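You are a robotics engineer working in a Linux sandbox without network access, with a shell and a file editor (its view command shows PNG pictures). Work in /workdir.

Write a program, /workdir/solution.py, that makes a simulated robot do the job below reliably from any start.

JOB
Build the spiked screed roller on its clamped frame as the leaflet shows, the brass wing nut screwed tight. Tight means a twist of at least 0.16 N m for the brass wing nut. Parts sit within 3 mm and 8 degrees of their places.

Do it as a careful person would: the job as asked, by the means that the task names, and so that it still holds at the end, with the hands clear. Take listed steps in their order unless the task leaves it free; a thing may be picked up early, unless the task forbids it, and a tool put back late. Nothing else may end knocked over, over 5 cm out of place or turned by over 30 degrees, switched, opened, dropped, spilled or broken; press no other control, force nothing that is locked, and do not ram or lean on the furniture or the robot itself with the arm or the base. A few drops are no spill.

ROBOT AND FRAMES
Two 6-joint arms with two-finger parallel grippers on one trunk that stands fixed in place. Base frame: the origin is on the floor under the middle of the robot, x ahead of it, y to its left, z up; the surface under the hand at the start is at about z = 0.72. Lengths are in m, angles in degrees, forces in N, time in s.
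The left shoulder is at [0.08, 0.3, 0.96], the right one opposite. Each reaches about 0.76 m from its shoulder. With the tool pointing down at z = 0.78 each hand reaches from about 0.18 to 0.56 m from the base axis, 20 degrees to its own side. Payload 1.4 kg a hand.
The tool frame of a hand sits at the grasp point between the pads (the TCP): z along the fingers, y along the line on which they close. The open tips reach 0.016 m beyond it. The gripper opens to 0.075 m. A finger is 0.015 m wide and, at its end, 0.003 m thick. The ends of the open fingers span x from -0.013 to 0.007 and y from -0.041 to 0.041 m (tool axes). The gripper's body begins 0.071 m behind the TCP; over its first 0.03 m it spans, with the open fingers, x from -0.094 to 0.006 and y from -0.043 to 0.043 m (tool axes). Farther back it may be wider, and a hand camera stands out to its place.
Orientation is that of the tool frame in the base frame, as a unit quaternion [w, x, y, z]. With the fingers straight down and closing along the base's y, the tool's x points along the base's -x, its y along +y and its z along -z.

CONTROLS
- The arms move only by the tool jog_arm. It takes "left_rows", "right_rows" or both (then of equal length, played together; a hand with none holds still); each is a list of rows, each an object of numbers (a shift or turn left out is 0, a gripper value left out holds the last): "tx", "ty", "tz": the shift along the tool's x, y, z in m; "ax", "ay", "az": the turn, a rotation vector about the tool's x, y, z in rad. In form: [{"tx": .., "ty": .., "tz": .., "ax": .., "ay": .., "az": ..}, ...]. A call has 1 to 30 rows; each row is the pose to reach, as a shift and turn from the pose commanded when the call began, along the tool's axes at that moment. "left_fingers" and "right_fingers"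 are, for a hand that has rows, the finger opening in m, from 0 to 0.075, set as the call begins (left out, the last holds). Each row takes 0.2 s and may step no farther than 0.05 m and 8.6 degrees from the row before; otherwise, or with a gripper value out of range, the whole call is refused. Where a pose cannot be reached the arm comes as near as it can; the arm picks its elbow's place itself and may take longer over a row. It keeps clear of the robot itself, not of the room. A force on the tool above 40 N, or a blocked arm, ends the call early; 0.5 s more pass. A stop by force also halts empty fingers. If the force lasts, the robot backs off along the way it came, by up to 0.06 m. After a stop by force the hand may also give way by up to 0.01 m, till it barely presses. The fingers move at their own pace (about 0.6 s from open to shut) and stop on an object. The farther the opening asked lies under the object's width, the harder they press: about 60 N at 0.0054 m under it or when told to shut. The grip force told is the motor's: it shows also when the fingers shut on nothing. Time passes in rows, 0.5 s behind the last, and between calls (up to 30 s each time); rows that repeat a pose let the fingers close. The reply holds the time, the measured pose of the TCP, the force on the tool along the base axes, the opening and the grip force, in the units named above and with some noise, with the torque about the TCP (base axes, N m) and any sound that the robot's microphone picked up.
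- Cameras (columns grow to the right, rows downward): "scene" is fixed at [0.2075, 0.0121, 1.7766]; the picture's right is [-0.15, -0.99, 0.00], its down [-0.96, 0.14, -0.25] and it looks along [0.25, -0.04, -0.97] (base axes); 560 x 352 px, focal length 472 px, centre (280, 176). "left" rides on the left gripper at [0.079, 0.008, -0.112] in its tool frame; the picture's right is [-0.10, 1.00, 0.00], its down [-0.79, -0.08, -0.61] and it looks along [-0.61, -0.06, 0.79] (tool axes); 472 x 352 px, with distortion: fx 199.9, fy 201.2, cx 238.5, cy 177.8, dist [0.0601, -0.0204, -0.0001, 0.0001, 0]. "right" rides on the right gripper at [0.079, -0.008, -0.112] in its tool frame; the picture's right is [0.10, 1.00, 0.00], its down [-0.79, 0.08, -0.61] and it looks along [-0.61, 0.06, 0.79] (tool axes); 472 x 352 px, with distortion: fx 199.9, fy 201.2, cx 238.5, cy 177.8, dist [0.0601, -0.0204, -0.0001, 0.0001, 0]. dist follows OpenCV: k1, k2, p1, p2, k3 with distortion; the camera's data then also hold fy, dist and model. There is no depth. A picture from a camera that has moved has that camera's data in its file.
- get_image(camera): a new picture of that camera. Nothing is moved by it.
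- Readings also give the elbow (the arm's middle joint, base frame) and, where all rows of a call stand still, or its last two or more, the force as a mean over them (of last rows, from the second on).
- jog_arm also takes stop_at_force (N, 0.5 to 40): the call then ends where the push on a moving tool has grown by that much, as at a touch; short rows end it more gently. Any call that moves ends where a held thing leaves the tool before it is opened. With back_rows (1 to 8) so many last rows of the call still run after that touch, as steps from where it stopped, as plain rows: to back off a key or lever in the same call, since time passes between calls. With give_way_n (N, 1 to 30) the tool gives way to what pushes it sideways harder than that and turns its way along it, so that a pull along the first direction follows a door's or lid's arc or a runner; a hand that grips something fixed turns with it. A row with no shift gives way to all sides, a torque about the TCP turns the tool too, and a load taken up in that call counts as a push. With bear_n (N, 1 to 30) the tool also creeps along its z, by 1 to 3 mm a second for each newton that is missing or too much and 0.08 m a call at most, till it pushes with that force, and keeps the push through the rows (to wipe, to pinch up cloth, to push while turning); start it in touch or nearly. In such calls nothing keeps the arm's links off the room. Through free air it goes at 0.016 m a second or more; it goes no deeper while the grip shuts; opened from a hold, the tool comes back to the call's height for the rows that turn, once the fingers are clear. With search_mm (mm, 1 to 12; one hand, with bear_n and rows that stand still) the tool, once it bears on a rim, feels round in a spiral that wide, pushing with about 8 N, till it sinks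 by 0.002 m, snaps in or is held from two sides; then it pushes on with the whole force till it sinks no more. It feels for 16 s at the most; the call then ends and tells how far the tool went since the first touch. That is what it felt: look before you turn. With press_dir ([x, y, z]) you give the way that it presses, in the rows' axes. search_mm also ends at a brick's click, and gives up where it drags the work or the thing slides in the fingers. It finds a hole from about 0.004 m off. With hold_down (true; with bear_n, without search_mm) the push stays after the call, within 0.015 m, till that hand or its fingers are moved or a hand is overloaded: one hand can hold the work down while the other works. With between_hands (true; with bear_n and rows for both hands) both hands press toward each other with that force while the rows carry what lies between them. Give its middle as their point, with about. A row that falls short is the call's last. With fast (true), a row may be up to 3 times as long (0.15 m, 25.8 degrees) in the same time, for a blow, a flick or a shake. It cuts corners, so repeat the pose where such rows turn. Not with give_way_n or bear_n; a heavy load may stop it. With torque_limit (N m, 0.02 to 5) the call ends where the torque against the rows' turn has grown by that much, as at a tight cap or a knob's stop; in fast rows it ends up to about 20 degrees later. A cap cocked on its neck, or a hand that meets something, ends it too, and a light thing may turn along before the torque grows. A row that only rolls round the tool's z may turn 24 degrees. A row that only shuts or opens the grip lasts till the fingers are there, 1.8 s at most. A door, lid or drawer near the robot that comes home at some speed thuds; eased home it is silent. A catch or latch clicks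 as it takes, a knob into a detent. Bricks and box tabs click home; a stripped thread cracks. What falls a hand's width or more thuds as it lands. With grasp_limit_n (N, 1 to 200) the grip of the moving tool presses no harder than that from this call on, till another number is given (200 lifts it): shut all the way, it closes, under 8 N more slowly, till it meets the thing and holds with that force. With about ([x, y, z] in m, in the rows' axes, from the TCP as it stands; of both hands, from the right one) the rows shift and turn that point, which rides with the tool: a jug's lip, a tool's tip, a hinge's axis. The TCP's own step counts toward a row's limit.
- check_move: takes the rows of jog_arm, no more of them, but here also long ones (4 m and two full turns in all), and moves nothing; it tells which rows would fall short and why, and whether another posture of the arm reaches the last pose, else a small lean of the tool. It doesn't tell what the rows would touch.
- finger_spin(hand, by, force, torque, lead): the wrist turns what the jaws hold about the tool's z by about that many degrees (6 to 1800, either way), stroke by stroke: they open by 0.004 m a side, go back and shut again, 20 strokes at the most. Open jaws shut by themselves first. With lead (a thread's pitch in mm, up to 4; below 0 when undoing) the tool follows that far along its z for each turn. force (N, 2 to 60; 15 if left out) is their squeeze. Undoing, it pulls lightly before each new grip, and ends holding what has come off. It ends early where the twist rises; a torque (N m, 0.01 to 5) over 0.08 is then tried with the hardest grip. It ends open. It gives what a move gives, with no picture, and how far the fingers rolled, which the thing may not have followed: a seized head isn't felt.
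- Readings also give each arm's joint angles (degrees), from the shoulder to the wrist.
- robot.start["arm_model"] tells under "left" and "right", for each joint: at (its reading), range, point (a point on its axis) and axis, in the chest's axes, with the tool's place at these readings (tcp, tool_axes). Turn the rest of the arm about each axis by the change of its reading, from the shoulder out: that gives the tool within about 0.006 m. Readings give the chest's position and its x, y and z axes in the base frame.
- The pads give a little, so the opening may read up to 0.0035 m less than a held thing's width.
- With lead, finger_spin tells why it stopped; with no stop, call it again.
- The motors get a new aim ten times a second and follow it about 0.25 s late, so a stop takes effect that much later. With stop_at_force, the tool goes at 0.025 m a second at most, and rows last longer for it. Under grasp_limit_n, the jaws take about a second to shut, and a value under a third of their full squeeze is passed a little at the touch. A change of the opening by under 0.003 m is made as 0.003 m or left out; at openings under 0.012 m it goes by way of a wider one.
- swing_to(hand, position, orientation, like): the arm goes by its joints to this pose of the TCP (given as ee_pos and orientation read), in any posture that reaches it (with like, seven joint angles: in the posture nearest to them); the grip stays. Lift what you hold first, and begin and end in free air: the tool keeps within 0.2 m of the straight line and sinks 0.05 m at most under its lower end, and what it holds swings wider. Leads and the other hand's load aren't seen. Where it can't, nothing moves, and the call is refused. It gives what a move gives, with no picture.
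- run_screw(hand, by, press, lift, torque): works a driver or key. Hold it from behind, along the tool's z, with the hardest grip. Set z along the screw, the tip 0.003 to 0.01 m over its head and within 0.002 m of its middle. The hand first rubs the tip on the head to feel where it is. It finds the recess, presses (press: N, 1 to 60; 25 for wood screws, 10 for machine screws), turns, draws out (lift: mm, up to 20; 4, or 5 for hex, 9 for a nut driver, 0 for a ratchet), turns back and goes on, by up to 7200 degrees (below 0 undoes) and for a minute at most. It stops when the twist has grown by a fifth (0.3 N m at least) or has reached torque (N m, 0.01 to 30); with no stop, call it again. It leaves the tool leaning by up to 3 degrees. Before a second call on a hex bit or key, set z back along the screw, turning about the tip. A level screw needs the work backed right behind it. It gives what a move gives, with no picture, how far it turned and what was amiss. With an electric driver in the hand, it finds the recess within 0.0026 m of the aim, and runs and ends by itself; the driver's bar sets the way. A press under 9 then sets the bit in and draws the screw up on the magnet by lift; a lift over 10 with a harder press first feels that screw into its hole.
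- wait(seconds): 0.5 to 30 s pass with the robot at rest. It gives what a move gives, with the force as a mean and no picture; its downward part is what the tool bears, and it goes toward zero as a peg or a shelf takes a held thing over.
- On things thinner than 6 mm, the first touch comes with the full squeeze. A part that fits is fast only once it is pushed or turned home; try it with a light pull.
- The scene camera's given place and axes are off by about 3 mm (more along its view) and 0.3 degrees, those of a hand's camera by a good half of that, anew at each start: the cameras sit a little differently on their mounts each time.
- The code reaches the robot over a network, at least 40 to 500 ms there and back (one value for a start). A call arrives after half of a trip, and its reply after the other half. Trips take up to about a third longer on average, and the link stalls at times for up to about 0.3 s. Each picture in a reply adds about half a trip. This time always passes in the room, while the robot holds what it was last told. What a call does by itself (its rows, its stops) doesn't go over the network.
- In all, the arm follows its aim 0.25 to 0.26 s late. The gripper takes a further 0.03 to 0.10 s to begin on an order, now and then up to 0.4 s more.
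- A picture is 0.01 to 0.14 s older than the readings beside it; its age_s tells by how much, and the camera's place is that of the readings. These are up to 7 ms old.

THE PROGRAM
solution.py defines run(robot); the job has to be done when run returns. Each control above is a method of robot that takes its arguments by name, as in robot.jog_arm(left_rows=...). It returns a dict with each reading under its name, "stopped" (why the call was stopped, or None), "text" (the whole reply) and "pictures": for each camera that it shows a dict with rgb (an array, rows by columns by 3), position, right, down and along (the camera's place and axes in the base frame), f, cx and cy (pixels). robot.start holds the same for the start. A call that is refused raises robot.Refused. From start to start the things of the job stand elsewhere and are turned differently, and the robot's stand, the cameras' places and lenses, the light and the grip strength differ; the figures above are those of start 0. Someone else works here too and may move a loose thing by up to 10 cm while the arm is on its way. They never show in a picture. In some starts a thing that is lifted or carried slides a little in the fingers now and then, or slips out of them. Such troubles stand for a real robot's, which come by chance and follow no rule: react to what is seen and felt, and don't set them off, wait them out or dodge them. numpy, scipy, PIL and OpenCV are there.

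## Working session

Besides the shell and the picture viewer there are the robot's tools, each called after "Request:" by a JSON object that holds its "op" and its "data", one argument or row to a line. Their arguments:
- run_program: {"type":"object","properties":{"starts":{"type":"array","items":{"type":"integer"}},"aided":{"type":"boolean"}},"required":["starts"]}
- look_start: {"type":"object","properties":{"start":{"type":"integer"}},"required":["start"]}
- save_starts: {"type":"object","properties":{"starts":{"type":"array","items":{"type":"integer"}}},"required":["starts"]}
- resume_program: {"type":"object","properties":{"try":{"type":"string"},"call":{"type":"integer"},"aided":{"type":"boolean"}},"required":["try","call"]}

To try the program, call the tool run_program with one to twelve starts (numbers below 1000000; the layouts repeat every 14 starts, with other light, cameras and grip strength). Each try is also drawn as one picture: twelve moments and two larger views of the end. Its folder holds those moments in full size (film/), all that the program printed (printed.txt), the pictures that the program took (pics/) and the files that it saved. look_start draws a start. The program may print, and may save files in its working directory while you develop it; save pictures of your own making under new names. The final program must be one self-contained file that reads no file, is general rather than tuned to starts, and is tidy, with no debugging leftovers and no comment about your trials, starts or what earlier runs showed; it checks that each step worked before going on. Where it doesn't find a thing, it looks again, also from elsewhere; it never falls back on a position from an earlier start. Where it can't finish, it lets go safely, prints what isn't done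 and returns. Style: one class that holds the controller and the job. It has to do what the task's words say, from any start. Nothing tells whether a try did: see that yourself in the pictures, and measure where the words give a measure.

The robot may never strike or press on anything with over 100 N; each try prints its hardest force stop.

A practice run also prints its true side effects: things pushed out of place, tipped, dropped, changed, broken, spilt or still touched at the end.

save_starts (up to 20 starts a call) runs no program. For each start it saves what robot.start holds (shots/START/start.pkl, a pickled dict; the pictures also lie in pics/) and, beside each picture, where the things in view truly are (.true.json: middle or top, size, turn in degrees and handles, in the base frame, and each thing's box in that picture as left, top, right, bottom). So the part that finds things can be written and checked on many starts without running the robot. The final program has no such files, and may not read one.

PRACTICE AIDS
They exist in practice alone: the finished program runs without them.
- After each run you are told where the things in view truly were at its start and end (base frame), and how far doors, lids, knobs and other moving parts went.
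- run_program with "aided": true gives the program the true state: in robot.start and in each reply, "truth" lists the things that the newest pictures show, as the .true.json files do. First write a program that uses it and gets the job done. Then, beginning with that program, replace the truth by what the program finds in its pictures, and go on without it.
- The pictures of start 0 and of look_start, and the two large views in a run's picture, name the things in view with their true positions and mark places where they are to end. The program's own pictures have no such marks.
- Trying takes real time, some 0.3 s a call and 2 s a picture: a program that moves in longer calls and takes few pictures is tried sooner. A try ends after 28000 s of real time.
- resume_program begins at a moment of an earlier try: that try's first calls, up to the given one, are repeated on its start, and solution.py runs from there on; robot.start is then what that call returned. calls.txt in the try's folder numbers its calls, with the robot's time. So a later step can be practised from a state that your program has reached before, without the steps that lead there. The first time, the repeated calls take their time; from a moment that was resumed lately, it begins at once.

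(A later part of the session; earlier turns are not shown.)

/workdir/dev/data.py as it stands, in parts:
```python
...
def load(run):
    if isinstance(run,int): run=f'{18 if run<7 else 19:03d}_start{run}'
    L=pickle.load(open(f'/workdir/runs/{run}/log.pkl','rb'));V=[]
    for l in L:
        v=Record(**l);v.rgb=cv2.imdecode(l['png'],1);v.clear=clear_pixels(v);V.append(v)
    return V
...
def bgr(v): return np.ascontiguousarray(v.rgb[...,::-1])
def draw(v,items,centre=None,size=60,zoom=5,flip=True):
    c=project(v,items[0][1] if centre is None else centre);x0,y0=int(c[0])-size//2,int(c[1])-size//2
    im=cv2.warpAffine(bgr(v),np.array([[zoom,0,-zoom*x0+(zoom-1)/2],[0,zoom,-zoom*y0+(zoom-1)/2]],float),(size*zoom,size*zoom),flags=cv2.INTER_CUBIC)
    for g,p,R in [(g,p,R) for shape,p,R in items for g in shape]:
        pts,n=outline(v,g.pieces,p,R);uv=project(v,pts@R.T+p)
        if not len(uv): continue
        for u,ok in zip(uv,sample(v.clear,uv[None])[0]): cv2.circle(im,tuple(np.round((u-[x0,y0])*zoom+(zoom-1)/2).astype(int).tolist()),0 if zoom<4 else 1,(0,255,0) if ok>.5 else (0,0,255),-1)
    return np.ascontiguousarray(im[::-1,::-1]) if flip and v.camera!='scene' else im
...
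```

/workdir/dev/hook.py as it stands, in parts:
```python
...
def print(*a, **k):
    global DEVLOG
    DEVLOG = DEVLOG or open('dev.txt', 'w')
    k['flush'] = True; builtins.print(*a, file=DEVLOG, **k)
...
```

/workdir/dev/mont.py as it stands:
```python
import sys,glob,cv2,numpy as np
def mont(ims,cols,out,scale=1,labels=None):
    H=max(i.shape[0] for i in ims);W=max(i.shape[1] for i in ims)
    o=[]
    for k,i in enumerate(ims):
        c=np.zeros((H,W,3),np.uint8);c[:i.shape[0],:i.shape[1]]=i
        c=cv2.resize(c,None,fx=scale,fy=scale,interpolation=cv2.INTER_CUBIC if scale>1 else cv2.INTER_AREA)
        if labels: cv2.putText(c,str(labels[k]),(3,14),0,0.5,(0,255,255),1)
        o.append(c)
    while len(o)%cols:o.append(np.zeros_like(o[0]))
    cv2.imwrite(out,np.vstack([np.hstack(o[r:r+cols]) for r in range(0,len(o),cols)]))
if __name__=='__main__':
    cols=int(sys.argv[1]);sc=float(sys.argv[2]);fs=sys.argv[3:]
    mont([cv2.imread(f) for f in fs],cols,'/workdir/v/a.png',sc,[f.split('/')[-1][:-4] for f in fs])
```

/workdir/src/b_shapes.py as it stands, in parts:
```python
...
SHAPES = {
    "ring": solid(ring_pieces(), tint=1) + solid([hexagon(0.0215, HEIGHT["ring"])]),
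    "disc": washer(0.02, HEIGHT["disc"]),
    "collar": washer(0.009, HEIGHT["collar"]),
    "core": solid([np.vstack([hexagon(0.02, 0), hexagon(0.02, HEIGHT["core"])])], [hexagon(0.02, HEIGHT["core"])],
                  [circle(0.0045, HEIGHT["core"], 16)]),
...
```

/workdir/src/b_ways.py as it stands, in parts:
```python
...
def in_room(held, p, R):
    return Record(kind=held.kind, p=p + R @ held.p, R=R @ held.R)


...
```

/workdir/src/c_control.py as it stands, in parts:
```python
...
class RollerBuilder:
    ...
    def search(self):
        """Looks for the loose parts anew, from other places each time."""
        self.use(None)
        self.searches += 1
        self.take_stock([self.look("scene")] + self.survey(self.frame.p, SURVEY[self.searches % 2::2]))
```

View /workdir/v/a.png

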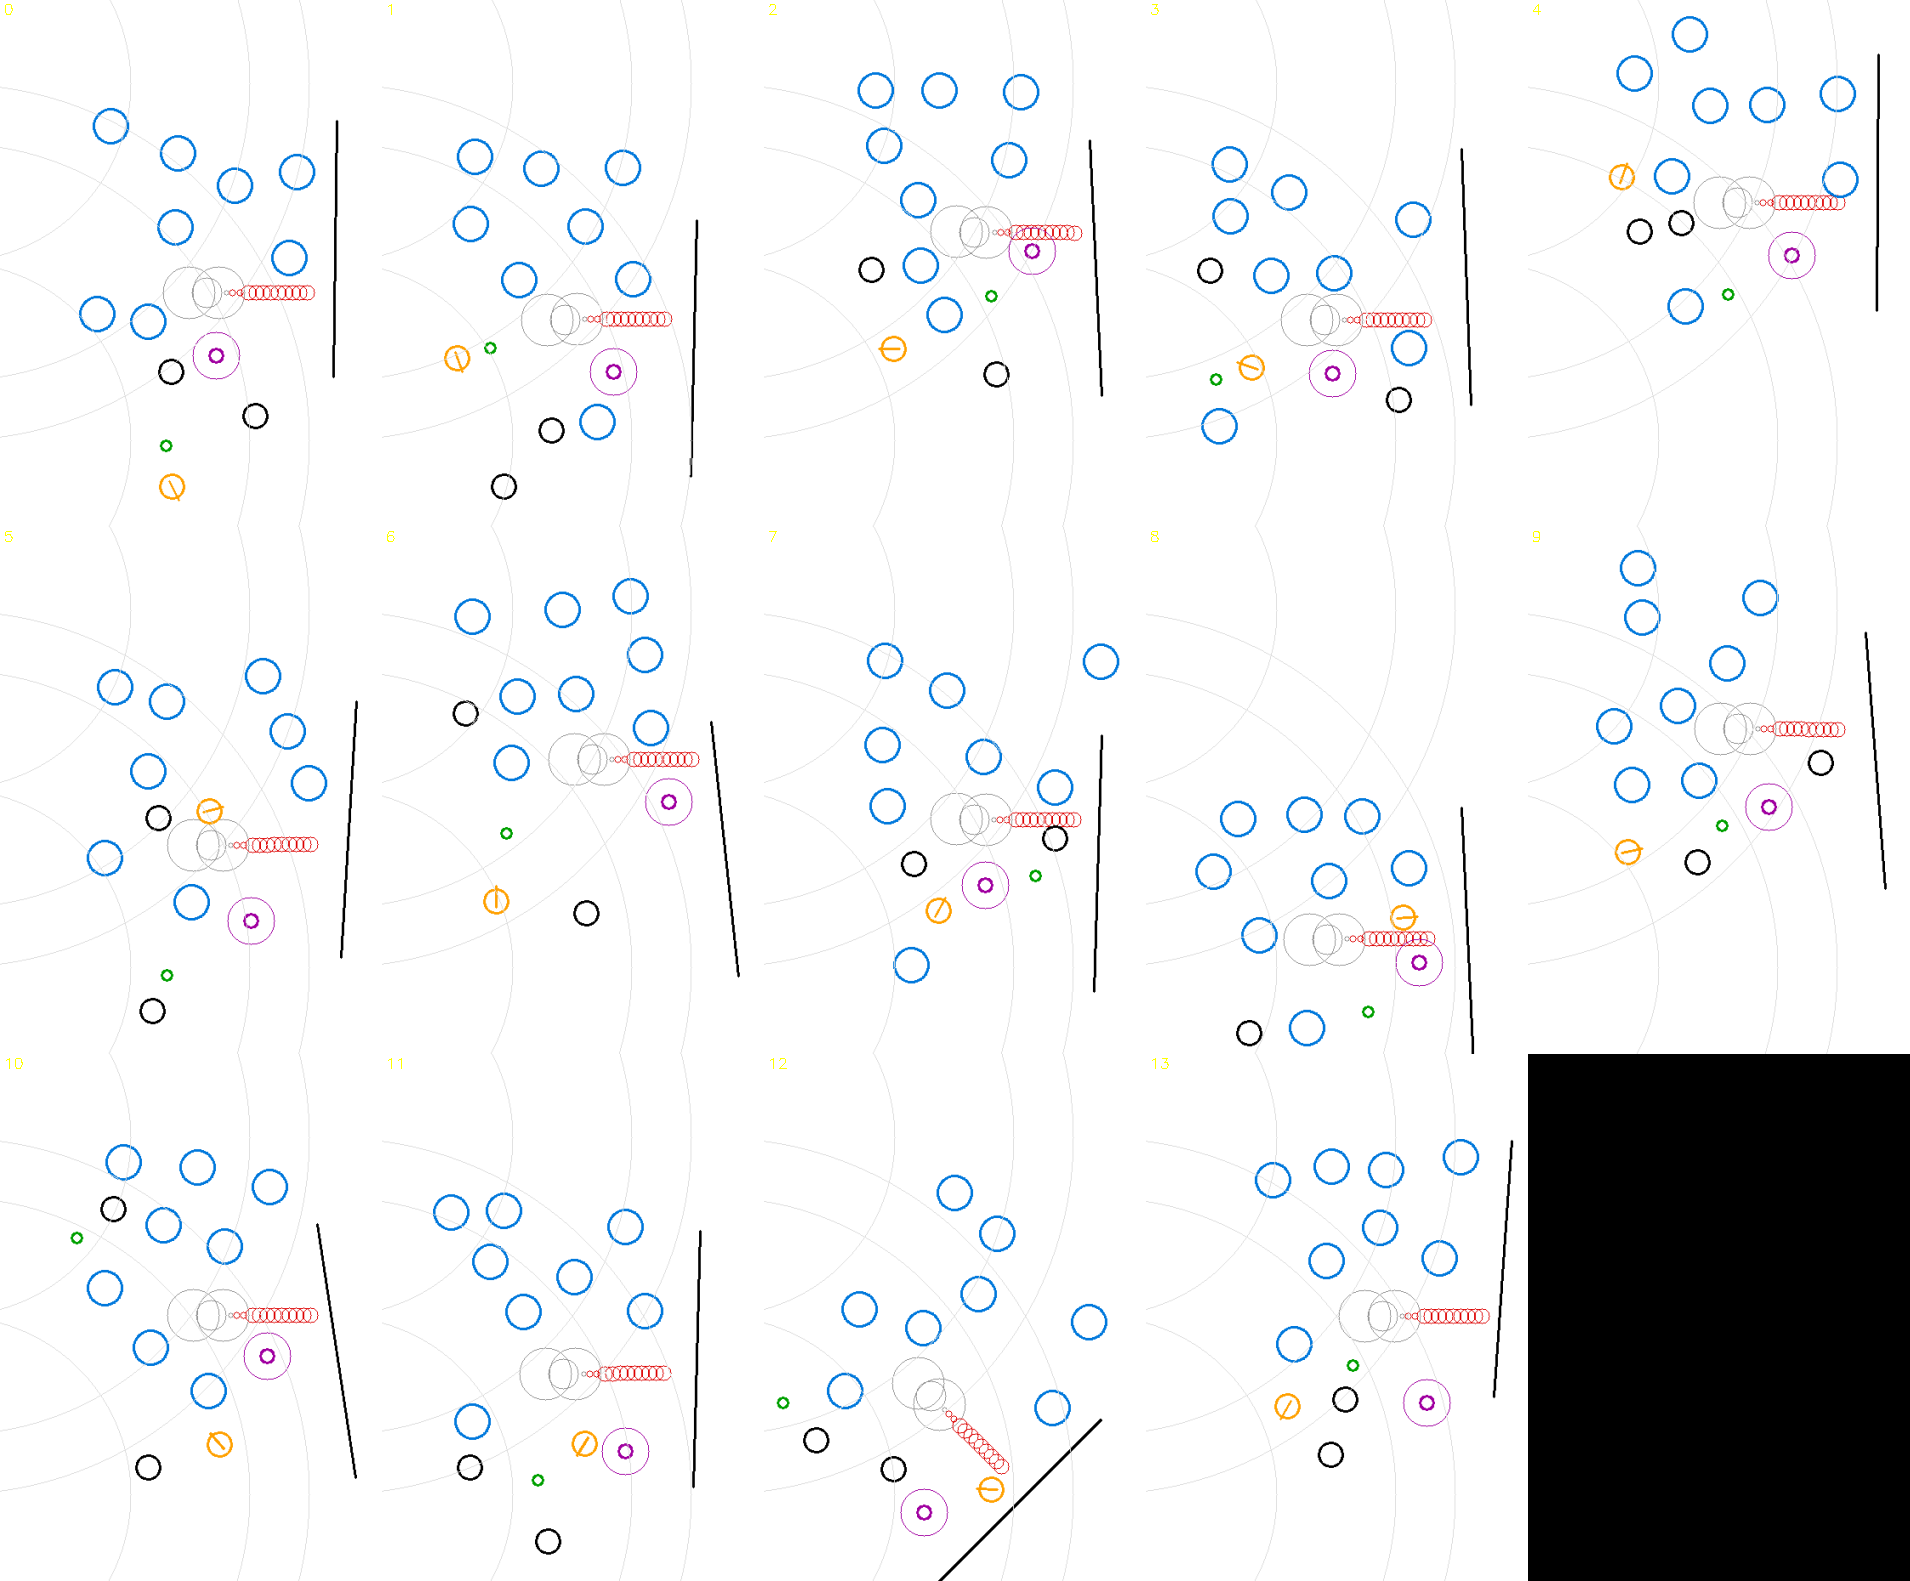

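```bash
cd /workdir; head -52 runs/047_start8/dev.txt | cut -c1-200; for i in 5 6 7 8; do echo $i; grep -o "locate.*vs truth \[[^]]*\]" runs/047_start$i/dev.txt | sed 's/.*moved//' | tr '\n' ';' | tr -s ' '; echo; done
```

```text
  REFUSED 9 swing_to it found no way there; nothing moved
[86 78s] checkpoint 0 cpu 30
frame [ 409.7 -252.1  720. ] [('ri', 0.2), ('ri', 0.2), ('ri', 0.2), ('ri', 0.18), ('ri', 0.18), ('ri', 0.18), ('ri', 0.14), ('ri', 0.13), ('co', 0.23), ('di', 0.27), ('di', 0.19), ('nu', 0.11), ('co'
[89 113s] approach disc right fit yaw -60 tilt 45 cost 3.3 [ 313. -410.  720.]
[90 113s] locate True score 0.64/0.64 moved [ 2.1 -1.1  0. ] vs truth [ 2.6 -0.2  0. ] tilt 0/0
[97 121s] picked close look 0.63 [-0.  -0.8  1.2] widths [0.038] lead [ 1.6 -0.1 -0.9]
[101 125s] SLID ['0.49', '0.73'] change [ 4.4  0.2 -5. ] [ 0.  13.1  0. ] vs truth [ 6.8 -2.1 -6.3] tilt 13/0
Setback: the disc has slid in the fingers
[101 125s] checkpoint 0 cpu 33
[109 162s] set down disc [ 367.3 -143.8  720. ] upright
[111 166s] approach disc right fit yaw -30 tilt 45 cost 2.6 [ 367.3 -143.8  720. ]
[112 166s] locate True score 0.51/0.51 moved [-4.3 -0.3  0. ] vs truth [2.5 0.4 0. ] tilt 0/0
[118 172s] picked close look 0.54 [ 0.  -1.   0.5] widths [0.0383] lead [-1.5 -0.7 -3.7]
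[122 176s] held ['0.50'] change [-0.  -0.7  1.4] [-0. -0. -0.] vs truth [ 0.9 -1.4 -0.4] tilt 0/1
[125 185s] sweep disc right [ -1.4  -0.4 -11.5] yaw 7 off -1 tilt 45 axle 0.43 at 0.6
[132 194s] slid on t-0.7,2.7 t-0.4,-2.7 to 0.8317 of 0.8357 in 7 calls
[137 198s] SEATED disc [('0.29', array([-0. ,  0.1,  0.3]))] [(0.768, 'disc')]
[137 198s] checkpoint 1 cpu 62
[140 204s] approach core right fit yaw 55 tilt 45 cost 3.2 [ 598.4 -292.4  734. ]
[141 204s] locate None score 0.31/0.31 moved [0. 0. 0.] vs truth [-2.3 -0.9  0. ] tilt 0/0 dyaw 9
Setback: the core is not where it was
[141 204s] checkpoint 1 cpu 62
  REFUSED 147 swing_to it found no way there; nothing moved
[185 247s] searched [('ring', [253.0, -138.0], '0.19'), ('ring', [295.0, -51.0], '0.18'), ('ring', [331.0, -246.0], '0.18'), ('ring', [410.0, -401.0], '0.17'), ('ring', [447.0, -156.0], '0.17'), ('rin
[188 261s] approach core right fit yaw 49 tilt 45 cost 4.4 [ 599.  -292.9  734. ]
[189 261s] locate True score 0.37/0.37 moved [2.8 0.8 0. ] vs truth [ 0.7 -1.1  0. ] tilt 0/0 dyaw 2
[196 270s] picked close look 0.33 [-0.   0.9 -0.5] widths [0.0193] lead [ 0.4  0.2 -2.1]
[201 274s] held ['0.59'] change [-0.  -0.2 -0.2] [-0.  -0.  -0.1] vs truth [ 1.1 -0.9  0.2] tilt 0/1 dyaw 0
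[204 283s] sweep core right [-0.8 -0.1 -7.9] yaw 10 off 2 tilt 45 axle 0.41 at 1.1
[215 303s] slid on *-15 t0.0,3.3 t0.1,-3.7 to 0.7764 of 0.7740 in 11 calls
[220 307s] SEATED core [('0.32', array([-0.2,  1.4, -2.8]))] [(0.768, 'disc'), (0.838, 'core')]
[220 307s] checkpoint 2 cpu 73
[223 322s] approach ring right fit yaw 20 tilt 45 cost 2.6 [ 410.1 -401.1  720. ]
[224 322s] locate True score 0.50/0.50 moved [ 0.8 -0.7  0. ] vs truth [ 1.4 -2.1  0. ] tilt 0/0 dyaw -0
[233 332s] picked close look 0.47 [ 0.  -0.2  1. ] widths [0.0561] lead [-0.4 -1.2 -1.7]
[237 336s] held ['0.46'] change [-0.  -0.1  1.2] [ 0. -0.  0.] vs truth [ 1.5 -0.9  0.3] tilt 0/0 dyaw -1
[240 345s] sweep ring right [-1.1 -0.8 -7.8] yaw 3 off -5 tilt 45 axle 0.55 at 0.8
[246 357s] slid on *-15 t-0.5,3.7 t-0.7,-2.1 to 0.8387 of 0.8367 in 6 calls
[251 361s] SEATED ring [] [(0.782, 'ring'), (0.838, 'core')]
[251 361s] checkpoint 3 cpu 85
[253 374s] approach ring right fit yaw 10 tilt 45 cost 2.1 [502.7 -46.6 720. ]
[254 374s] locate True score 0.49/0.49 moved [0.6 0.3 0. ] vs truth [ 1.6 -3.5  0. ] tilt 0/0 dyaw -1
[263 384s] picked close look 0.46 [-0.   0.2  0.3] widths [0.0567] lead [-0.  -2.6 -2.5]
[267 389s] held ['0.43'] change [-0.  -0.8  1.1] [ 0.  -0.   0.1] vs truth [ 0.6 -0.9 -0.4] tilt 0/1 dyaw -1
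[270 398s] sweep ring right [-1.7  0.2 -9.8] yaw 12 off 4 tilt 45 axle 0.46 at 1.6
[276 410s] slid on *-18 t-1.0,2.0 t-0.6,-3.8 to 0.8331 of 0.8361 in 6 calls
[281 414s] SEATED ring [] [(0.798, 'ring'), (0.838, 'core')]
[281 414s] checkpoint 4 cpu 96
[283 425s] approach ring right fit yaw 80 tilt 45 cost 1.7 [ 252.7 -138.2  720. ]
[284 425s] locate True score 0.43/0.43 moved [2.2 1.1 0. ] vs truth [ 0.3 -1.   0. ] tilt 0/0 dyaw -0
[293 435s] picked close look 0.43 [ 0.  -0.8  0.1] widths [0.0567] lead [ 0.4  0.6 -0.5]
[298 440s] held ['0.39'] change [-0.  -0.3  1.6] [0.  0.  0.3] vs truth [-0.5 -1.9  0.3] tilt 0/1 dyaw 0
5
 [1.7 0.9 0. ] vs truth [-3.1 3.9 0. ]; [ 0.6 -1.6 0. ] vs truth [3.9 3.8 0. ]; [ 1. -1.7 0. ] vs truth [5.6 0.7 0. ]; [ 1.4 -1. 0. ] vs truth [ 5.6 -1.1 0. ]; [2.4 0.7 0. ] vs truth [5.9 1.8 0. ]; [ 0.5 -0.7 0. ] vs truth [0.6 1.9 0. ]; [0.7 1.3 0. ] vs truth [2.4 3.1 0. ]; [ 1.7 -1.9 0. ] vs truth [3.5 1.9 0. ]; [1.3 2.6 0. ] vs truth [-3.1 2.6 0. ]; [2.3 0.3 0. ] vs truth [-2.4 3.3 0. ]; [ 1.5 -1.1 0. ] vs truth [-0. 2.6 0. ]; [0.7 0.6 0. ] vs truth [-2.7 5. 0. ]; [1.9 1.1 0. ] vs truth [-3.9 0.7 -0. ]; [2. 1.9 0. ] vs truth [ 5.1 -0.1 -0.1]; [-0.2 4.5 0. ] vs truth [3. 2.8 0.5]; [1.1 0.9 0. ] vs truth [3. 4.6 0.5]; [-1. 1.4 0. ] vs truth [0.7 3. 0.5];
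6
 [2.9 1. 0. ] vs truth [2.4 0.3 0. ]; [ 1.5 -3.2 0. ] vs truth [ 0.1 -2.6 -0. ]; [2.3 0.8 0. ] vs truth [ 1.4 -0.1 0. ]; [ 3.6 -0.6 0. ] vs truth [ 2.7 -0.9 0. ]; [4.4 2.5 0. ] vs truth [2. 1.2 0. ]; [0. 0. 0.] vs truth [70.1 42. 0. ]; [ 0.4 -0.6 0. ] vs truth [-1.2 -4. 0. ]; [1.5 3. 0. ] vs truth [3.3 1. 0. ]; [1.7 2.1 0. ] vs truth [ 2. -0.5 0. ]; [-1.3 1.8 0. ] vs truth [1.7 0.1 0. ]; [2.4 0.6 0. ] vs truth [-0.7 -1.9 0. ]; [-1. 1.8 0. ] vs truth [1.7 0.3 0. ]; [ 2.5 -1.3 0. ] vs truth [ 3.6 -0.3 0. ]; [ 2.3 -3.3 0. ] vs truth [ 2.2 -3. 0. ]; [2.2 2.9 0. ] vs truth [ 0.8 1.7 -0. ]; [0.8 2.5 0. ] vs truth [ 1. -1.2 0.5];
7
 [1. 0.6 0. ] vs truth [3. 1.4 0. ]; [ 0.2 -0.6 0. ] vs truth [-0.3 -2.2 0. ]; [2.8 1.9 0. ] vs truth [ 3.6 -0.6 0. ]; [0.6 2.1 0. ] vs truth [ 1. -2.5 0. ]; [3.2 0.7 0. ] vs truth [ 5. -2.5 0. ]; [2.5 2.1 0. ] vs truth [ 0.8 -2.3 0. ]; [ 3.8 -0.3 0. ] vs truth [4.6 0.8 0. ]; [1.6 0.8 0. ] vs truth [ 3.2 -1.8 0. ]; [-2.5 -0.6 0. ] vs truth [-3.7 -4.2 0. ]; [ 1.2 -0.2 0. ] vs truth [-2.5 -4.4 0. ]; [-1.6 -0.4 0. ] vs truth [ 0.6 -0.5 0. ]; [-0.9 -0.8 0. ] vs truth [-1.7 -1.1 0. ]; [16.9 -5.7 0. ] vs truth [-2.7 -2.9 0. ];
8
 [ 2.1 -1.1 0. ] vs truth [ 2.6 -0.2 0. ]; [-4.3 -0.3 0. ] vs truth [2.5 0.4 0. ]; [0. 0. 0.] vs truth [-2.3 -0.9 0. ]; [2.8 0.8 0. ] vs truth [ 0.7 -1.1 0. ]; [ 0.8 -0.7 0. ] vs truth [ 1.4 -2.1 0. ]; [0.6 0.3 0. ] vs truth [ 1.6 -3.5 0. ]; [2.2 1.1 0. ] vs truth [ 0.3 -1. 0. ]; [2.1 2.2 0. ] vs truth [ 1.9 -1.2 0. ]; [0. 1.3 0. ] vs truth [ 2. -1.7 0. ]; [-10.4 -5.8 0. ] vs truth [-6.9 -7.4 0. ]; [8.1 8.8 0. ] vs truth [1.1 1.4 0. ]; [ 0.5 -2.2 0. ] vs truth [ 1.6 -0.8 0. ]; [ 0.7 -0.3 0. ] vs truth [ 4. -1.3 0. ]; [0.3 0.4 0. ] vs truth [2.8 0.2 0. ]; [ 4.3 -2.2 0. ] vs truth [ 4. -1.7 0. ]; [0.6 1.1 0. ] vs truth [ 1.2 -0.8 0.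 ];
```

```bash
cd /workdir; cat dev/v_log.py; grep -n -B2 -A3 "moved \[-10.4" runs/047_start8/dev.txt | cut -c1-200
```

```text
exec(open('/workdir/dev/data.py').read())
run,tag=sys.argv[1:3];size=int(sys.argv[3]) if sys.argv[3:] else 120;zoom=int(sys.argv[4]) if sys.argv[4:] else 3
ims=[]
for v in load(run):
    if v.tag in tag.split(',') and (len(sys.argv)<6 or str(v.n) in sys.argv[5].split(',')):
        items=[];c=None
        if v.held: h=Record(**v.held);t=in_room(h,*v.tool);items=[(SHAPES[h.kind],t.p,t.R)];c=t.p-.006*Z
        else: c=v.tool[0]+.06*v.tool[1][:,2]
        if v.tag!='locate' and hasattr(v,'frame'): items+=[(solid([cylinder(.004,AXLE_TIP-.03,AXLE_TIP,16)]),v.frame['p'],np.eye(3))]
        im=draw(v,items,c,size,zoom);cv2.putText(im,str(v.n),(3,14),0,.5,(0,255,255));ims.append(im)
k=1280//(size*zoom)
ims+=[ims[0]*0]*(-len(ims)%k)
cv2.imwrite('v/a.png',np.vstack([np.hstack(ims[i:i+k]) for i in range(0,len(ims),k)]))
72-[368 556s] checkpoint 7 cpu 116
73-[370 563s] approach ring right fit yaw -50 tilt 40 cost 0.9 [ 581.  -134.7  720. ]
74:[371 563s] locate False score 0.44/0.44 moved [-10.4  -5.8   0. ] vs truth [-6.9 -7.4  0. ] tilt 0/0 dyaw 1
75-[373 565s] approach ring right fit yaw -50 tilt 40 cost 0.2 [ 569.9 -130.4  720. ]
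76-[374 565s] locate False score 0.28/0.46 moved [8.1 8.8 0. ] vs truth [1.1 1.4 0. ] tilt 0/0 dyaw 0
77-[376 567s] approach ring right fit yaw -50 tilt 40 cost 0.2 [ 581.8 -131.   720. ]
```

```bash
cd /workdir; cat > /tmp/v.py <<'E'
exec(open('/workdir/dev/data.py').read())
V={v.n:v for v in load('047_start8')}
ims=[]
v=V[101];h=Record(**v.held);t=in_room(h,*v.tool);ims.append(draw(v,[(SHAPES['disc'],t.p,t.R)],t.p,160,4))
ims.append(cv2.resize(bgr(V[141])[::-1,::-1],None,fx=1.35,fy=1.35))
ims.append(cv2.resize(bgr(V[371])[::-1,::-1],None,fx=1.35,fy=1.35))
ims.append(cv2.resize(bgr(V[374])[::-1,::-1],None,fx=1.35,fy=1.35))
print([t for t in V[101].truth if 'disc' in t['name']])
for n in (371,374): print([t['centre'] for t in V[n].truth if 'ring' in t['name']])
mont(ims,2,'v/a.png')
E
python /tmp/v.py
```

```text
[{'name': 'end disc', 'centre': [0.433, -0.522, 0.726], 'size': [0.04, 0.04, 0.012], 'yaw': 82.0, 'tilt': 0, 'foot_top_z': [0.72, 0.732]}, {'name': 'end disc', 'centre': [0.41, -0.25, 0.965], 'size': [0.04, 0.04, 0.012], 'yaw': 110.0, 'tilt': 0, 'foot_top_z': [0.958, 0.971]}]
[[0.329, -0.244, 0.728], [0.408, -0.25, 0.814], [0.408, -0.25, 0.798], [0.408, -0.25, 0.83], [0.445, -0.153, 0.728], [0.409, -0.25, 0.846], [0.408, -0.25, 0.782], [0.58, -0.131, 0.728]]
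[[0.329, -0.244, 0.728], [0.408, -0.25, 0.814], [0.408, -0.25, 0.798], [0.408, -0.25, 0.83], [0.445, -0.153, 0.728], [0.409, -0.25, 0.846], [0.408, -0.25, 0.782], [0.58, -0.131, 0.728]]
```

View /workdir/v/a.png

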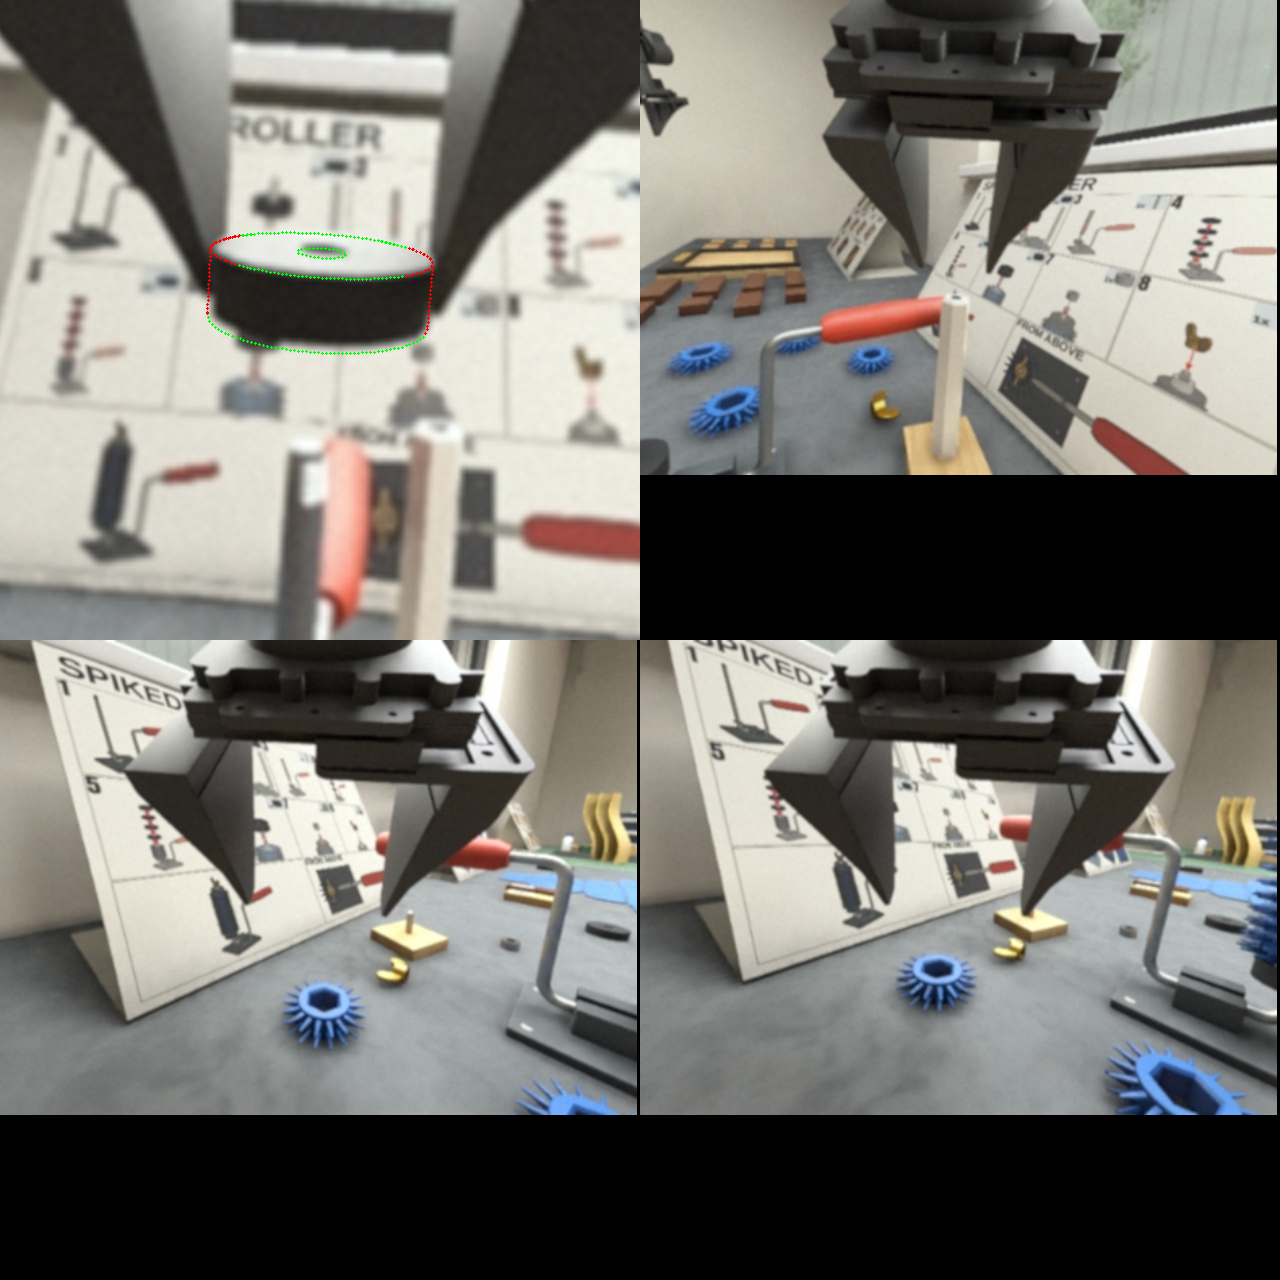

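```bash
cd /workdir; sed -n '514,528p' runs/047_start8/calls.txt | cut -c1-250; cat runs/047_start8/printed.txt | tail -5; grep -h -c REFUSED runs/04[37]_*/dev.txt; grep -h "held \[\|SLID" runs/04[37]_*/dev.txt | head -0; python - <<'E'
import re,glob
for k in ('disc','ring','core','collar','nut'):
    out=[];loc=[]
    for f in sorted(glob.glob('/workdir/runs/04[37]_*/dev.txt')):
        kind=None
        for l in open(f):
            m=re.search(r'approach (\w+)',l)
            if m: kind=m.group(1)
            m=re.search(r"(held|SLID) \['([\d.]+)'",l)
            if m and kind==k: out.append(float(m.group(2)))
            m=re.search(r"locate \w+ score ([\d.]+)/([\d.]+)",l)
            if m and kind==k: loc.append(float(m.group(2)))
    print(k,'held',sorted(out)[:14],'locate',sorted(loc)[:12])
E
```

```text
514 764.5 s check_move
515 767.3 s jog_arm
516 767.4 s get_image
517 769.9 s swing_to
518 771.0 s wait
519 771.2 s get_image
520 772.3 s swing_to
521 773.5 s swing_to
522 774.6 s wait
523 774.7 s get_image
524 776.0 s swing_to
525 777.1 s wait
526 777.2 s get_image
527 778.4 s swing_to
528 779.5 s wait
0
0
1
0
0
0
0
4
disc held [0.49, 0.5, 0.51, 0.6, 0.61, 0.62, 0.64, 0.68, 0.7, 0.72, 0.74, 0.76, 0.76, 0.76] locate [0.2, 0.51, 0.53, 0.6, 0.64, 0.64, 0.65, 0.66, 0.66, 0.67, 0.69, 0.7]
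ring held [0.34, 0.34, 0.38, 0.39, 0.4, 0.42, 0.42, 0.42, 0.42, 0.42, 0.43, 0.43, 0.43, 0.43] locate [0.16, 0.35, 0.35, 0.38, 0.38, 0.43, 0.43, 0.44, 0.44, 0.44, 0.45, 0.45]
core held [0.49, 0.55, 0.58, 0.59, 0.6, 0.63, 0.63, 0.63, 0.75] locate [0.31, 0.37, 0.4, 0.42, 0.45, 0.46, 0.52, 0.55, 0.6]
collar held [0.54, 0.61, 0.62, 0.63, 0.64, 0.66, 0.67, 0.72] locate [0.48, 0.52, 0.62, 0.65, 0.67, 0.69, 0.7]
nut held [0.32, 0.33, 0.49, 0.56, 0.59, 0.6] locate [0.45, 0.47, 0.47, 0.51, 0.51, 0.52, 0.52, 0.52, 0.54, 0.54, 0.55, 0.56]
```

```bash
cd /workdir; grep -H "screw_on" runs/04[3-7]_*/dev.txt | cut -c6-210; cat dev/t_moves.py; cat dev/tail3.py | head -50
```

```text
043_start1/dev.txt:[515 906s] screw_on True raked to [ 0.3  0.8 -3.3] then [ 0.2 -0.7 -3. ] [961.5, 959.9, 961.6, 961.0] off 20 tilt 28 axle 0.24 at -0.1
043_start2/dev.txt:[498 750s] screw_on False raked to [ -5.9   6.7 -12.3] then [ -5.9   6.7 -12.3] [948.6] off 21 tilt 38 axle 0.22 at 0.9
043_start2/dev.txt:[509 776s] screw_on False raked to [ -6.8   8.4 -13. ] then [ -6.8   8.4 -13. ] [948.0] off 21 tilt 38 axle 0.16 at -0.3
043_start2/dev.txt:[521 808s] screw_on True raked to [-0.4  0.5 -5. ] then [-0.7  0.3 -5.6] [955.2, 953.4, 955.0, 954.3] off 21 tilt 38 axle 0.26 at -1.1
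043_start3/dev.txt:[617 1003s] screw_on True raked to [-1.2  0.5 -4.2] then [-1.4  0.1 -4.1] [956.3, 957.9, 960.0, 959.0] off 18 tilt 37 axle 0.42 at 1.1
043_start4/dev.txt:[625 1128s] screw_on True raked to [-0.  -0.9 -2.5] then [ 1.6 -1.3 -1.9] [955.9, 958.5, 960.4, 959.9] off 16 tilt 42 axle 0.34 at -0.8
047_start5/dev.txt:[507 877s] screw_on False raked to [ -6.1   9.2 -14.8] then [ -6.1   9.2 -14.8] [943.3] off 24 tilt 42 axle 0.56 at 0.7
047_start5/dev.txt:[515 901s] screw_on False raked to [ -8.1  10.1 -13.7] then [ -8.1  10.1 -13.7] [944.4] off 24 tilt 42 axle 0.49 at -1.7
047_start5/dev.txt:[523 926s] screw_on False raked to [ -7.8  10.3 -14.8] then [ -7.8  10.3 -14.8] [943.4] off 24 tilt 42 axle 0.50 at -1.4
047_start5/dev.txt:[535 956s] screw_on False raked to [-10.9   8.1 -14.9] then [-10.9   8.1 -14.9] [943.1] off 24 tilt 42 axle 0.51 at -1.8
047_start5/dev.txt:[563 1014s] screw_on False raked to [ -5.7  10.  -14.8] then [ -5.7  10.  -14.8] [943.6] off 24 tilt 42 axle 0.50 at 0.7
047_start5/dev.txt:[576 1052s] screw_on True raked to [ 0.5  1.5 -3.6] then [-0.3  0.6 -3.4] [953.8, 955.5, 957.5, 956.5] off 24 tilt 42 axle 0.37 at -1.6
047_start6/dev.txt:[543 894s] screw_on True raked to [ 1.1  0.6 -3.2] then [ 0.7 -0.5 -3.4] [961.8, 961.4, 963.7, 962.4] off 17 tilt 37 axle 0.32 at 0.9
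exec(open('/workdir/dev/data.py').read())
run,a,b=sys.argv[1],int(sys.argv[2]),int(sys.argv[3])
S=pickle.load(open(sorted(glob.glob(f'runs/{run}/state_*.pkl'),key=lambda f:int(f.split('_')[-1][:-4]))[-1],'rb'))
for n,hand,cmd,read,f,m,q in pickle.load(open(f'runs/{run}/moves.pkl','rb')):
    if a<=n<=b:
        p,R=corrected(hand,S['errors'][hand],inverse(hand,*read)[0],*read); pc,Rc=corrected(hand,S['errors'][hand],inverse(hand,*cmd)[0],*cmd)
        A=spin(2,tool_yaw(R))
        print(n,hand[0],'yaw %.0f (cmd %.0f) tilt %.0f'%(tool_yaw(R)/DEG,tool_yaw(Rc)/DEG,tool_tilt(R)/DEG),((p-at_height(S['frame'].p,TIP))@A*1000).round(1),'cmd',((pc-at_height(S['frame'].p,TIP))@A*1000).round(1),'F',(np.array(f)@A).round(1),'Mz',m[2])
def run(robot):
    global RAISE_TILTS
    b = Dev(Spy(robot)); b.restore(STATE)
    modes = [(-10, 200), (-5, 15), (-10, 15), (-5, 200)] * 4
    nuts = lambda: [t for t in b.loose if t.kind == 'nut']
    for _ in range(110):
        if not modes: break
        tilt, force = modes[0]; RAISE_TILTS = (tilt - 1, tilt + 1)
        try:
            if b.held: b.free_hand()
            if upright(nuts()[0]):
                plan = b.plan_grasps; b.plan_grasps = lambda t, *a: [g for g in plan(t, *a) if g.width == WING_SPAN and tool_tilt(g.R) > 34 * DEG]
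                try: g = b.approach(nuts())
                finally: del b.plan_grasps
                ok = b.locate(g); print('### stood' if upright(g.thing) else '### FELL')
                if ok and b.pick_up(g):
                    R = tool(tool_yaw(g.R), -25 * DEG); low = min((R @ (np.vstack([np.vstack(SHAPES['nut'][0].pieces) @ b.held.R.T + b.held.p, FINGER_CORNERS])).T)[2])
                    p = at_height(g.thing.p - R @ middle_of(b.held), TABLE + .003 - low)
                    b.glide(b.hand, [(p + .04 * Z, R), (p, R)], .02); b.loose.append(landed(b.let_go())); b.back_off()
                continue
            g = b.approach(nuts())
            if not b.locate(g): continue
            if g.use != 'raise':
                if b.pick_up(g): b.set_down()
                continue
            modes.pop(0); g.force = force; t = b.true('nut', g.thing.p); tag = (tilt, force, t['foot_top_z'])
            if not b.pick_up(g): print('### MISS', tag, b.widths); continue
            w = b.opening(b.hand); b.measure_held(b.look(b.hand)); b.set_down(True); print('### carried', tag, w, b.widths)
        except RuntimeError as e:
            print('### ERR', e, b.opening(b.hand))
            if not b.free_hand(): b.search()
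        except Exception: print(traceback.format_exc()[-600:]); break
    b.dump()
```

```bash
cd /workdir; python dev/t_moves.py 047_start5 501 524; python dev/t_moves.py 047_start5 568 574; python dev/t_moves.py 047_start6 535 541; grep -n "checkpoint 1[23]" runs/047_start5/dev.txt; sed -n '/checkpoint 12/,$p' runs/047_start5/dev.txt | head -24 | cut -c1-200; python dev/v_log.py 047_start5 line_up 110 3 503,511,519,527,531,559,567,570
```

```text
502 l yaw -20 (cmd -20) tilt 45 [-28.4   1.3  26.6] cmd [-27.5   0.9  29.5] F [ 0.6 -0.7 -0.2] Mz 0.03
503 l yaw -20 (cmd -20) tilt 44 [-29.5   1.3  26.8] cmd [-28.8   0.5  31.9] F [ 4.  -2.2  0.2] Mz 0.02
504 l yaw -20 (cmd -20) tilt 44 [-30.2   1.2  27.1] cmd [-29.1   0.1  34.2] F [ 0.5  0.1 -0.9] Mz 0.0
507 l yaw -20 (cmd -21) tilt 42 [-29.6   9.   10.3] cmd [-27.3   3.6  12.6] F [-0.3  0.4  0.6] Mz 0.02
508 l yaw -20 (cmd -20) tilt 42 [-29.    9.7  53.7] cmd [-28.7   8.3  54.6] F [-1.8  1.6 -0.9] Mz -0.05
510 l yaw -20 (cmd -20) tilt 44 [-24.3   1.3  45.5] cmd [-24.1  -0.6  51.2] F [ 2.7 -1.7  0.4] Mz -0.04
512 l yaw -20 (cmd -20) tilt 44 [-31.4  -1.6  30. ] cmd [-30.7  -2.4  34.2] F [ 3.5 -2.2  1.7] Mz -0.03
515 l yaw -20 (cmd -21) tilt 42 [-31.7   7.5  11.4] cmd [-28.9   1.3  12.6] F [-2.7  2.1 -1.7] Mz 0.03
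516 l yaw -20 (cmd -20) tilt 42 [-32.2   7.9  53.8] cmd [-30.8   6.8  54.6] F [-3.9  3.9 -3.6] Mz -0.01
518 l yaw -20 (cmd -20) tilt 44 [-25.7   0.7  45.8] cmd [-24.1  -0.6  51.2] F [ 4.2 -2.4  1.3] Mz -0.01
520 l yaw -21 (cmd -20) tilt 45 [-31.2  -1.4  31.1] cmd [-30.2  -2.2  34.2] F [-0.3  0.6  0.2] Mz -0.06
523 l yaw -20 (cmd -21) tilt 42 [-31.3   7.8  10.3] cmd [-28.4   1.6  12.6] F [-0.3  0.9 -0.2] Mz 0.02
524 l yaw -20 (cmd -20) tilt 42 [-31.2   8.2  54.2] cmd [-30.4   7.1  54.7] F [-1.8  0.6 -1.5] Mz 0.0
569 l yaw -21 (cmd -20) tilt 44 [-31.7  -3.3  32.7] cmd [-30.7  -3.9  34.1] F [ 2.1 -1.2  0.9] Mz -0.03
570 l yaw -20 (cmd -20) tilt 45 [-30.7  -2.1  31.1] cmd [-30.   -2.5  32.1] F [ 0.9 -0.9  0.9] Mz 0.01
573 l yaw -20 (cmd -21) tilt 44 [-23.6  -0.3  21. ] cmd [-28.2   1.1  10.4] F [-2.4  1.3  0.1] Mz 0.05
574 l yaw -89 (cmd -89) tilt 43 [-23.1   0.2  20.6] cmd [-28.8  -3.2   3.4] F [-2.1 -3.2  0.8] Mz 0.07
535 r yaw 59 (cmd 59) tilt 40 [-29.4  -0.5  25.2] cmd [-28.3   1.   28.1] F [-1.9  0.6 -0.5] Mz -0.02
536 r yaw 59 (cmd 59) tilt 39 [-28.5   1.8  26.3] cmd [-27.7   2.2  31.7] F [-0.2  0.8 -0.5] Mz 0.01
537 r yaw 59 (cmd 59) tilt 39 [-28.4   1.4  29.3] cmd [-27.7   1.5  34.5] F [-0.3  0.2  0.1] Mz 0.05
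540 r yaw 59 (cmd 59) tilt 39 [-21.9   1.5  21. ] cmd [-25.9   3.8  14.8] F [ 1.2 -0.9  3.2] Mz 0.03
541 r yaw -11 (cmd -11) tilt 38 [-23.3   0.1  20.2] cmd [-29.5  -2.4   9.7] F [-2.5 -6.7 -1.2] Mz 0.09
100:[441 752s] checkpoint 12 cpu 75
124:[536 958s] checkpoint 12 cpu 83
134:[581 1058s] checkpoint 13 cpu 89
[441 752s] checkpoint 12 cpu 75
[446 765s] approach nut left shift yaw -94 tilt 45 cost 16.8 [479.5 -37.5 728. ]
[447 765s] locate True score 0.47/0.47 moved [1.9 1.1 0. ] vs truth [-3.9  0.7 -0. ] tilt 90/90 dyaw -1
[455 778s] picked close look 0.55 [-0.   0.1  0.1] widths [0.0112] lead [-0.8 -0.1 -2.6]
[464 793s] set down nut [447.6  43.6 728. ] lying
[467 799s] approach nut left raise yaw 69 tilt -10 cost 0.7 [447.6  43.6 728. ]
[468 799s] locate True score 0.57/0.59 moved [2.  1.9 0. ] vs truth [ 5.1 -0.1 -0.1] tilt 90/90 dyaw 6
[476 812s] picked close look 0.55 [-1.5  0.5  0. ] widths [0.0378] lead [-1.2 -0.8 -2.3]
[477 812s] held ['0.59'] change [-0.   1.3 -1. ] [-1. -0.  0.] vs truth [ 5.   0.6 -0.2] tilt 90/90 dyaw 3
[484 829s] set down nut [447.6  59.4 720. ] upright
[487 835s] approach nut left fit yaw 19 tilt 45 cost 2.0 [447.6  59.4 720. ]
[488 835s] locate False score 0.38/0.64 moved [-0.2  4.5  0. ] vs truth [3.  2.8 0.5] tilt 0/0 dyaw -0
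[490 839s] approach nut left fit yaw -2 tilt 45 cost 1.7 [446.   63.6 720. ]
[491 839s] locate True score 0.60/0.61 moved [1.1 0.9 0. ] vs truth [3.  4.6 0.5] tilt 0/0 dyaw -1
[497 849s] picked close look 0.60 [0.  0.  0.5] widths [0.0024] lead [ 0.3 -0.7 -0.6]
[501 853s] held [] change [0. 0. 0.] [0. 0. 0.] vs truth [ 2.   3.7 -1.5] tilt 0/1 dyaw -0
[507 877s] screw_on False raked to [ -6.1   9.2 -14.8] then [ -6.1   9.2 -14.8] [943.3] off 24 tilt 42 axle 0.56 at 0.7
[511 880s] held [] change [0. 0. 0.] [0. 0. 0.] vs truth [ 1.   2.5 -1.1] tilt 1/1 dyaw -0
[515 901s] screw_on False raked to [ -8.1  10.1 -13.7] then [ -8.1  10.1 -13.7] [944.4] off 24 tilt 42 axle 0.49 at -1.7
[519 905s] held [] change [0. 0. 0.] [0. 0. 0.] vs truth [ 0.7  2.2 -0.7] tilt 1/1 dyaw -0
[523 926s] screw_on False raked to [ -7.8  10.3 -14.8] then [ -7.8  10.3 -14.8] [943.4] off 24 tilt 42 axle 0.50 at -1.4
[529 932s] held [] change [0. 0. 0.] [0. 0. 0.] vs truth [ 0.8  1.5 -1.1] tilt 0/0 dyaw -0
[535 956s] screw_on False raked to [-10.9   8.1 -14.9] then [-10.9   8.1 -14.9] [943.1] off 24 tilt 42 axle 0.51 at -1.8
Setback: the nut does not take its thread
```

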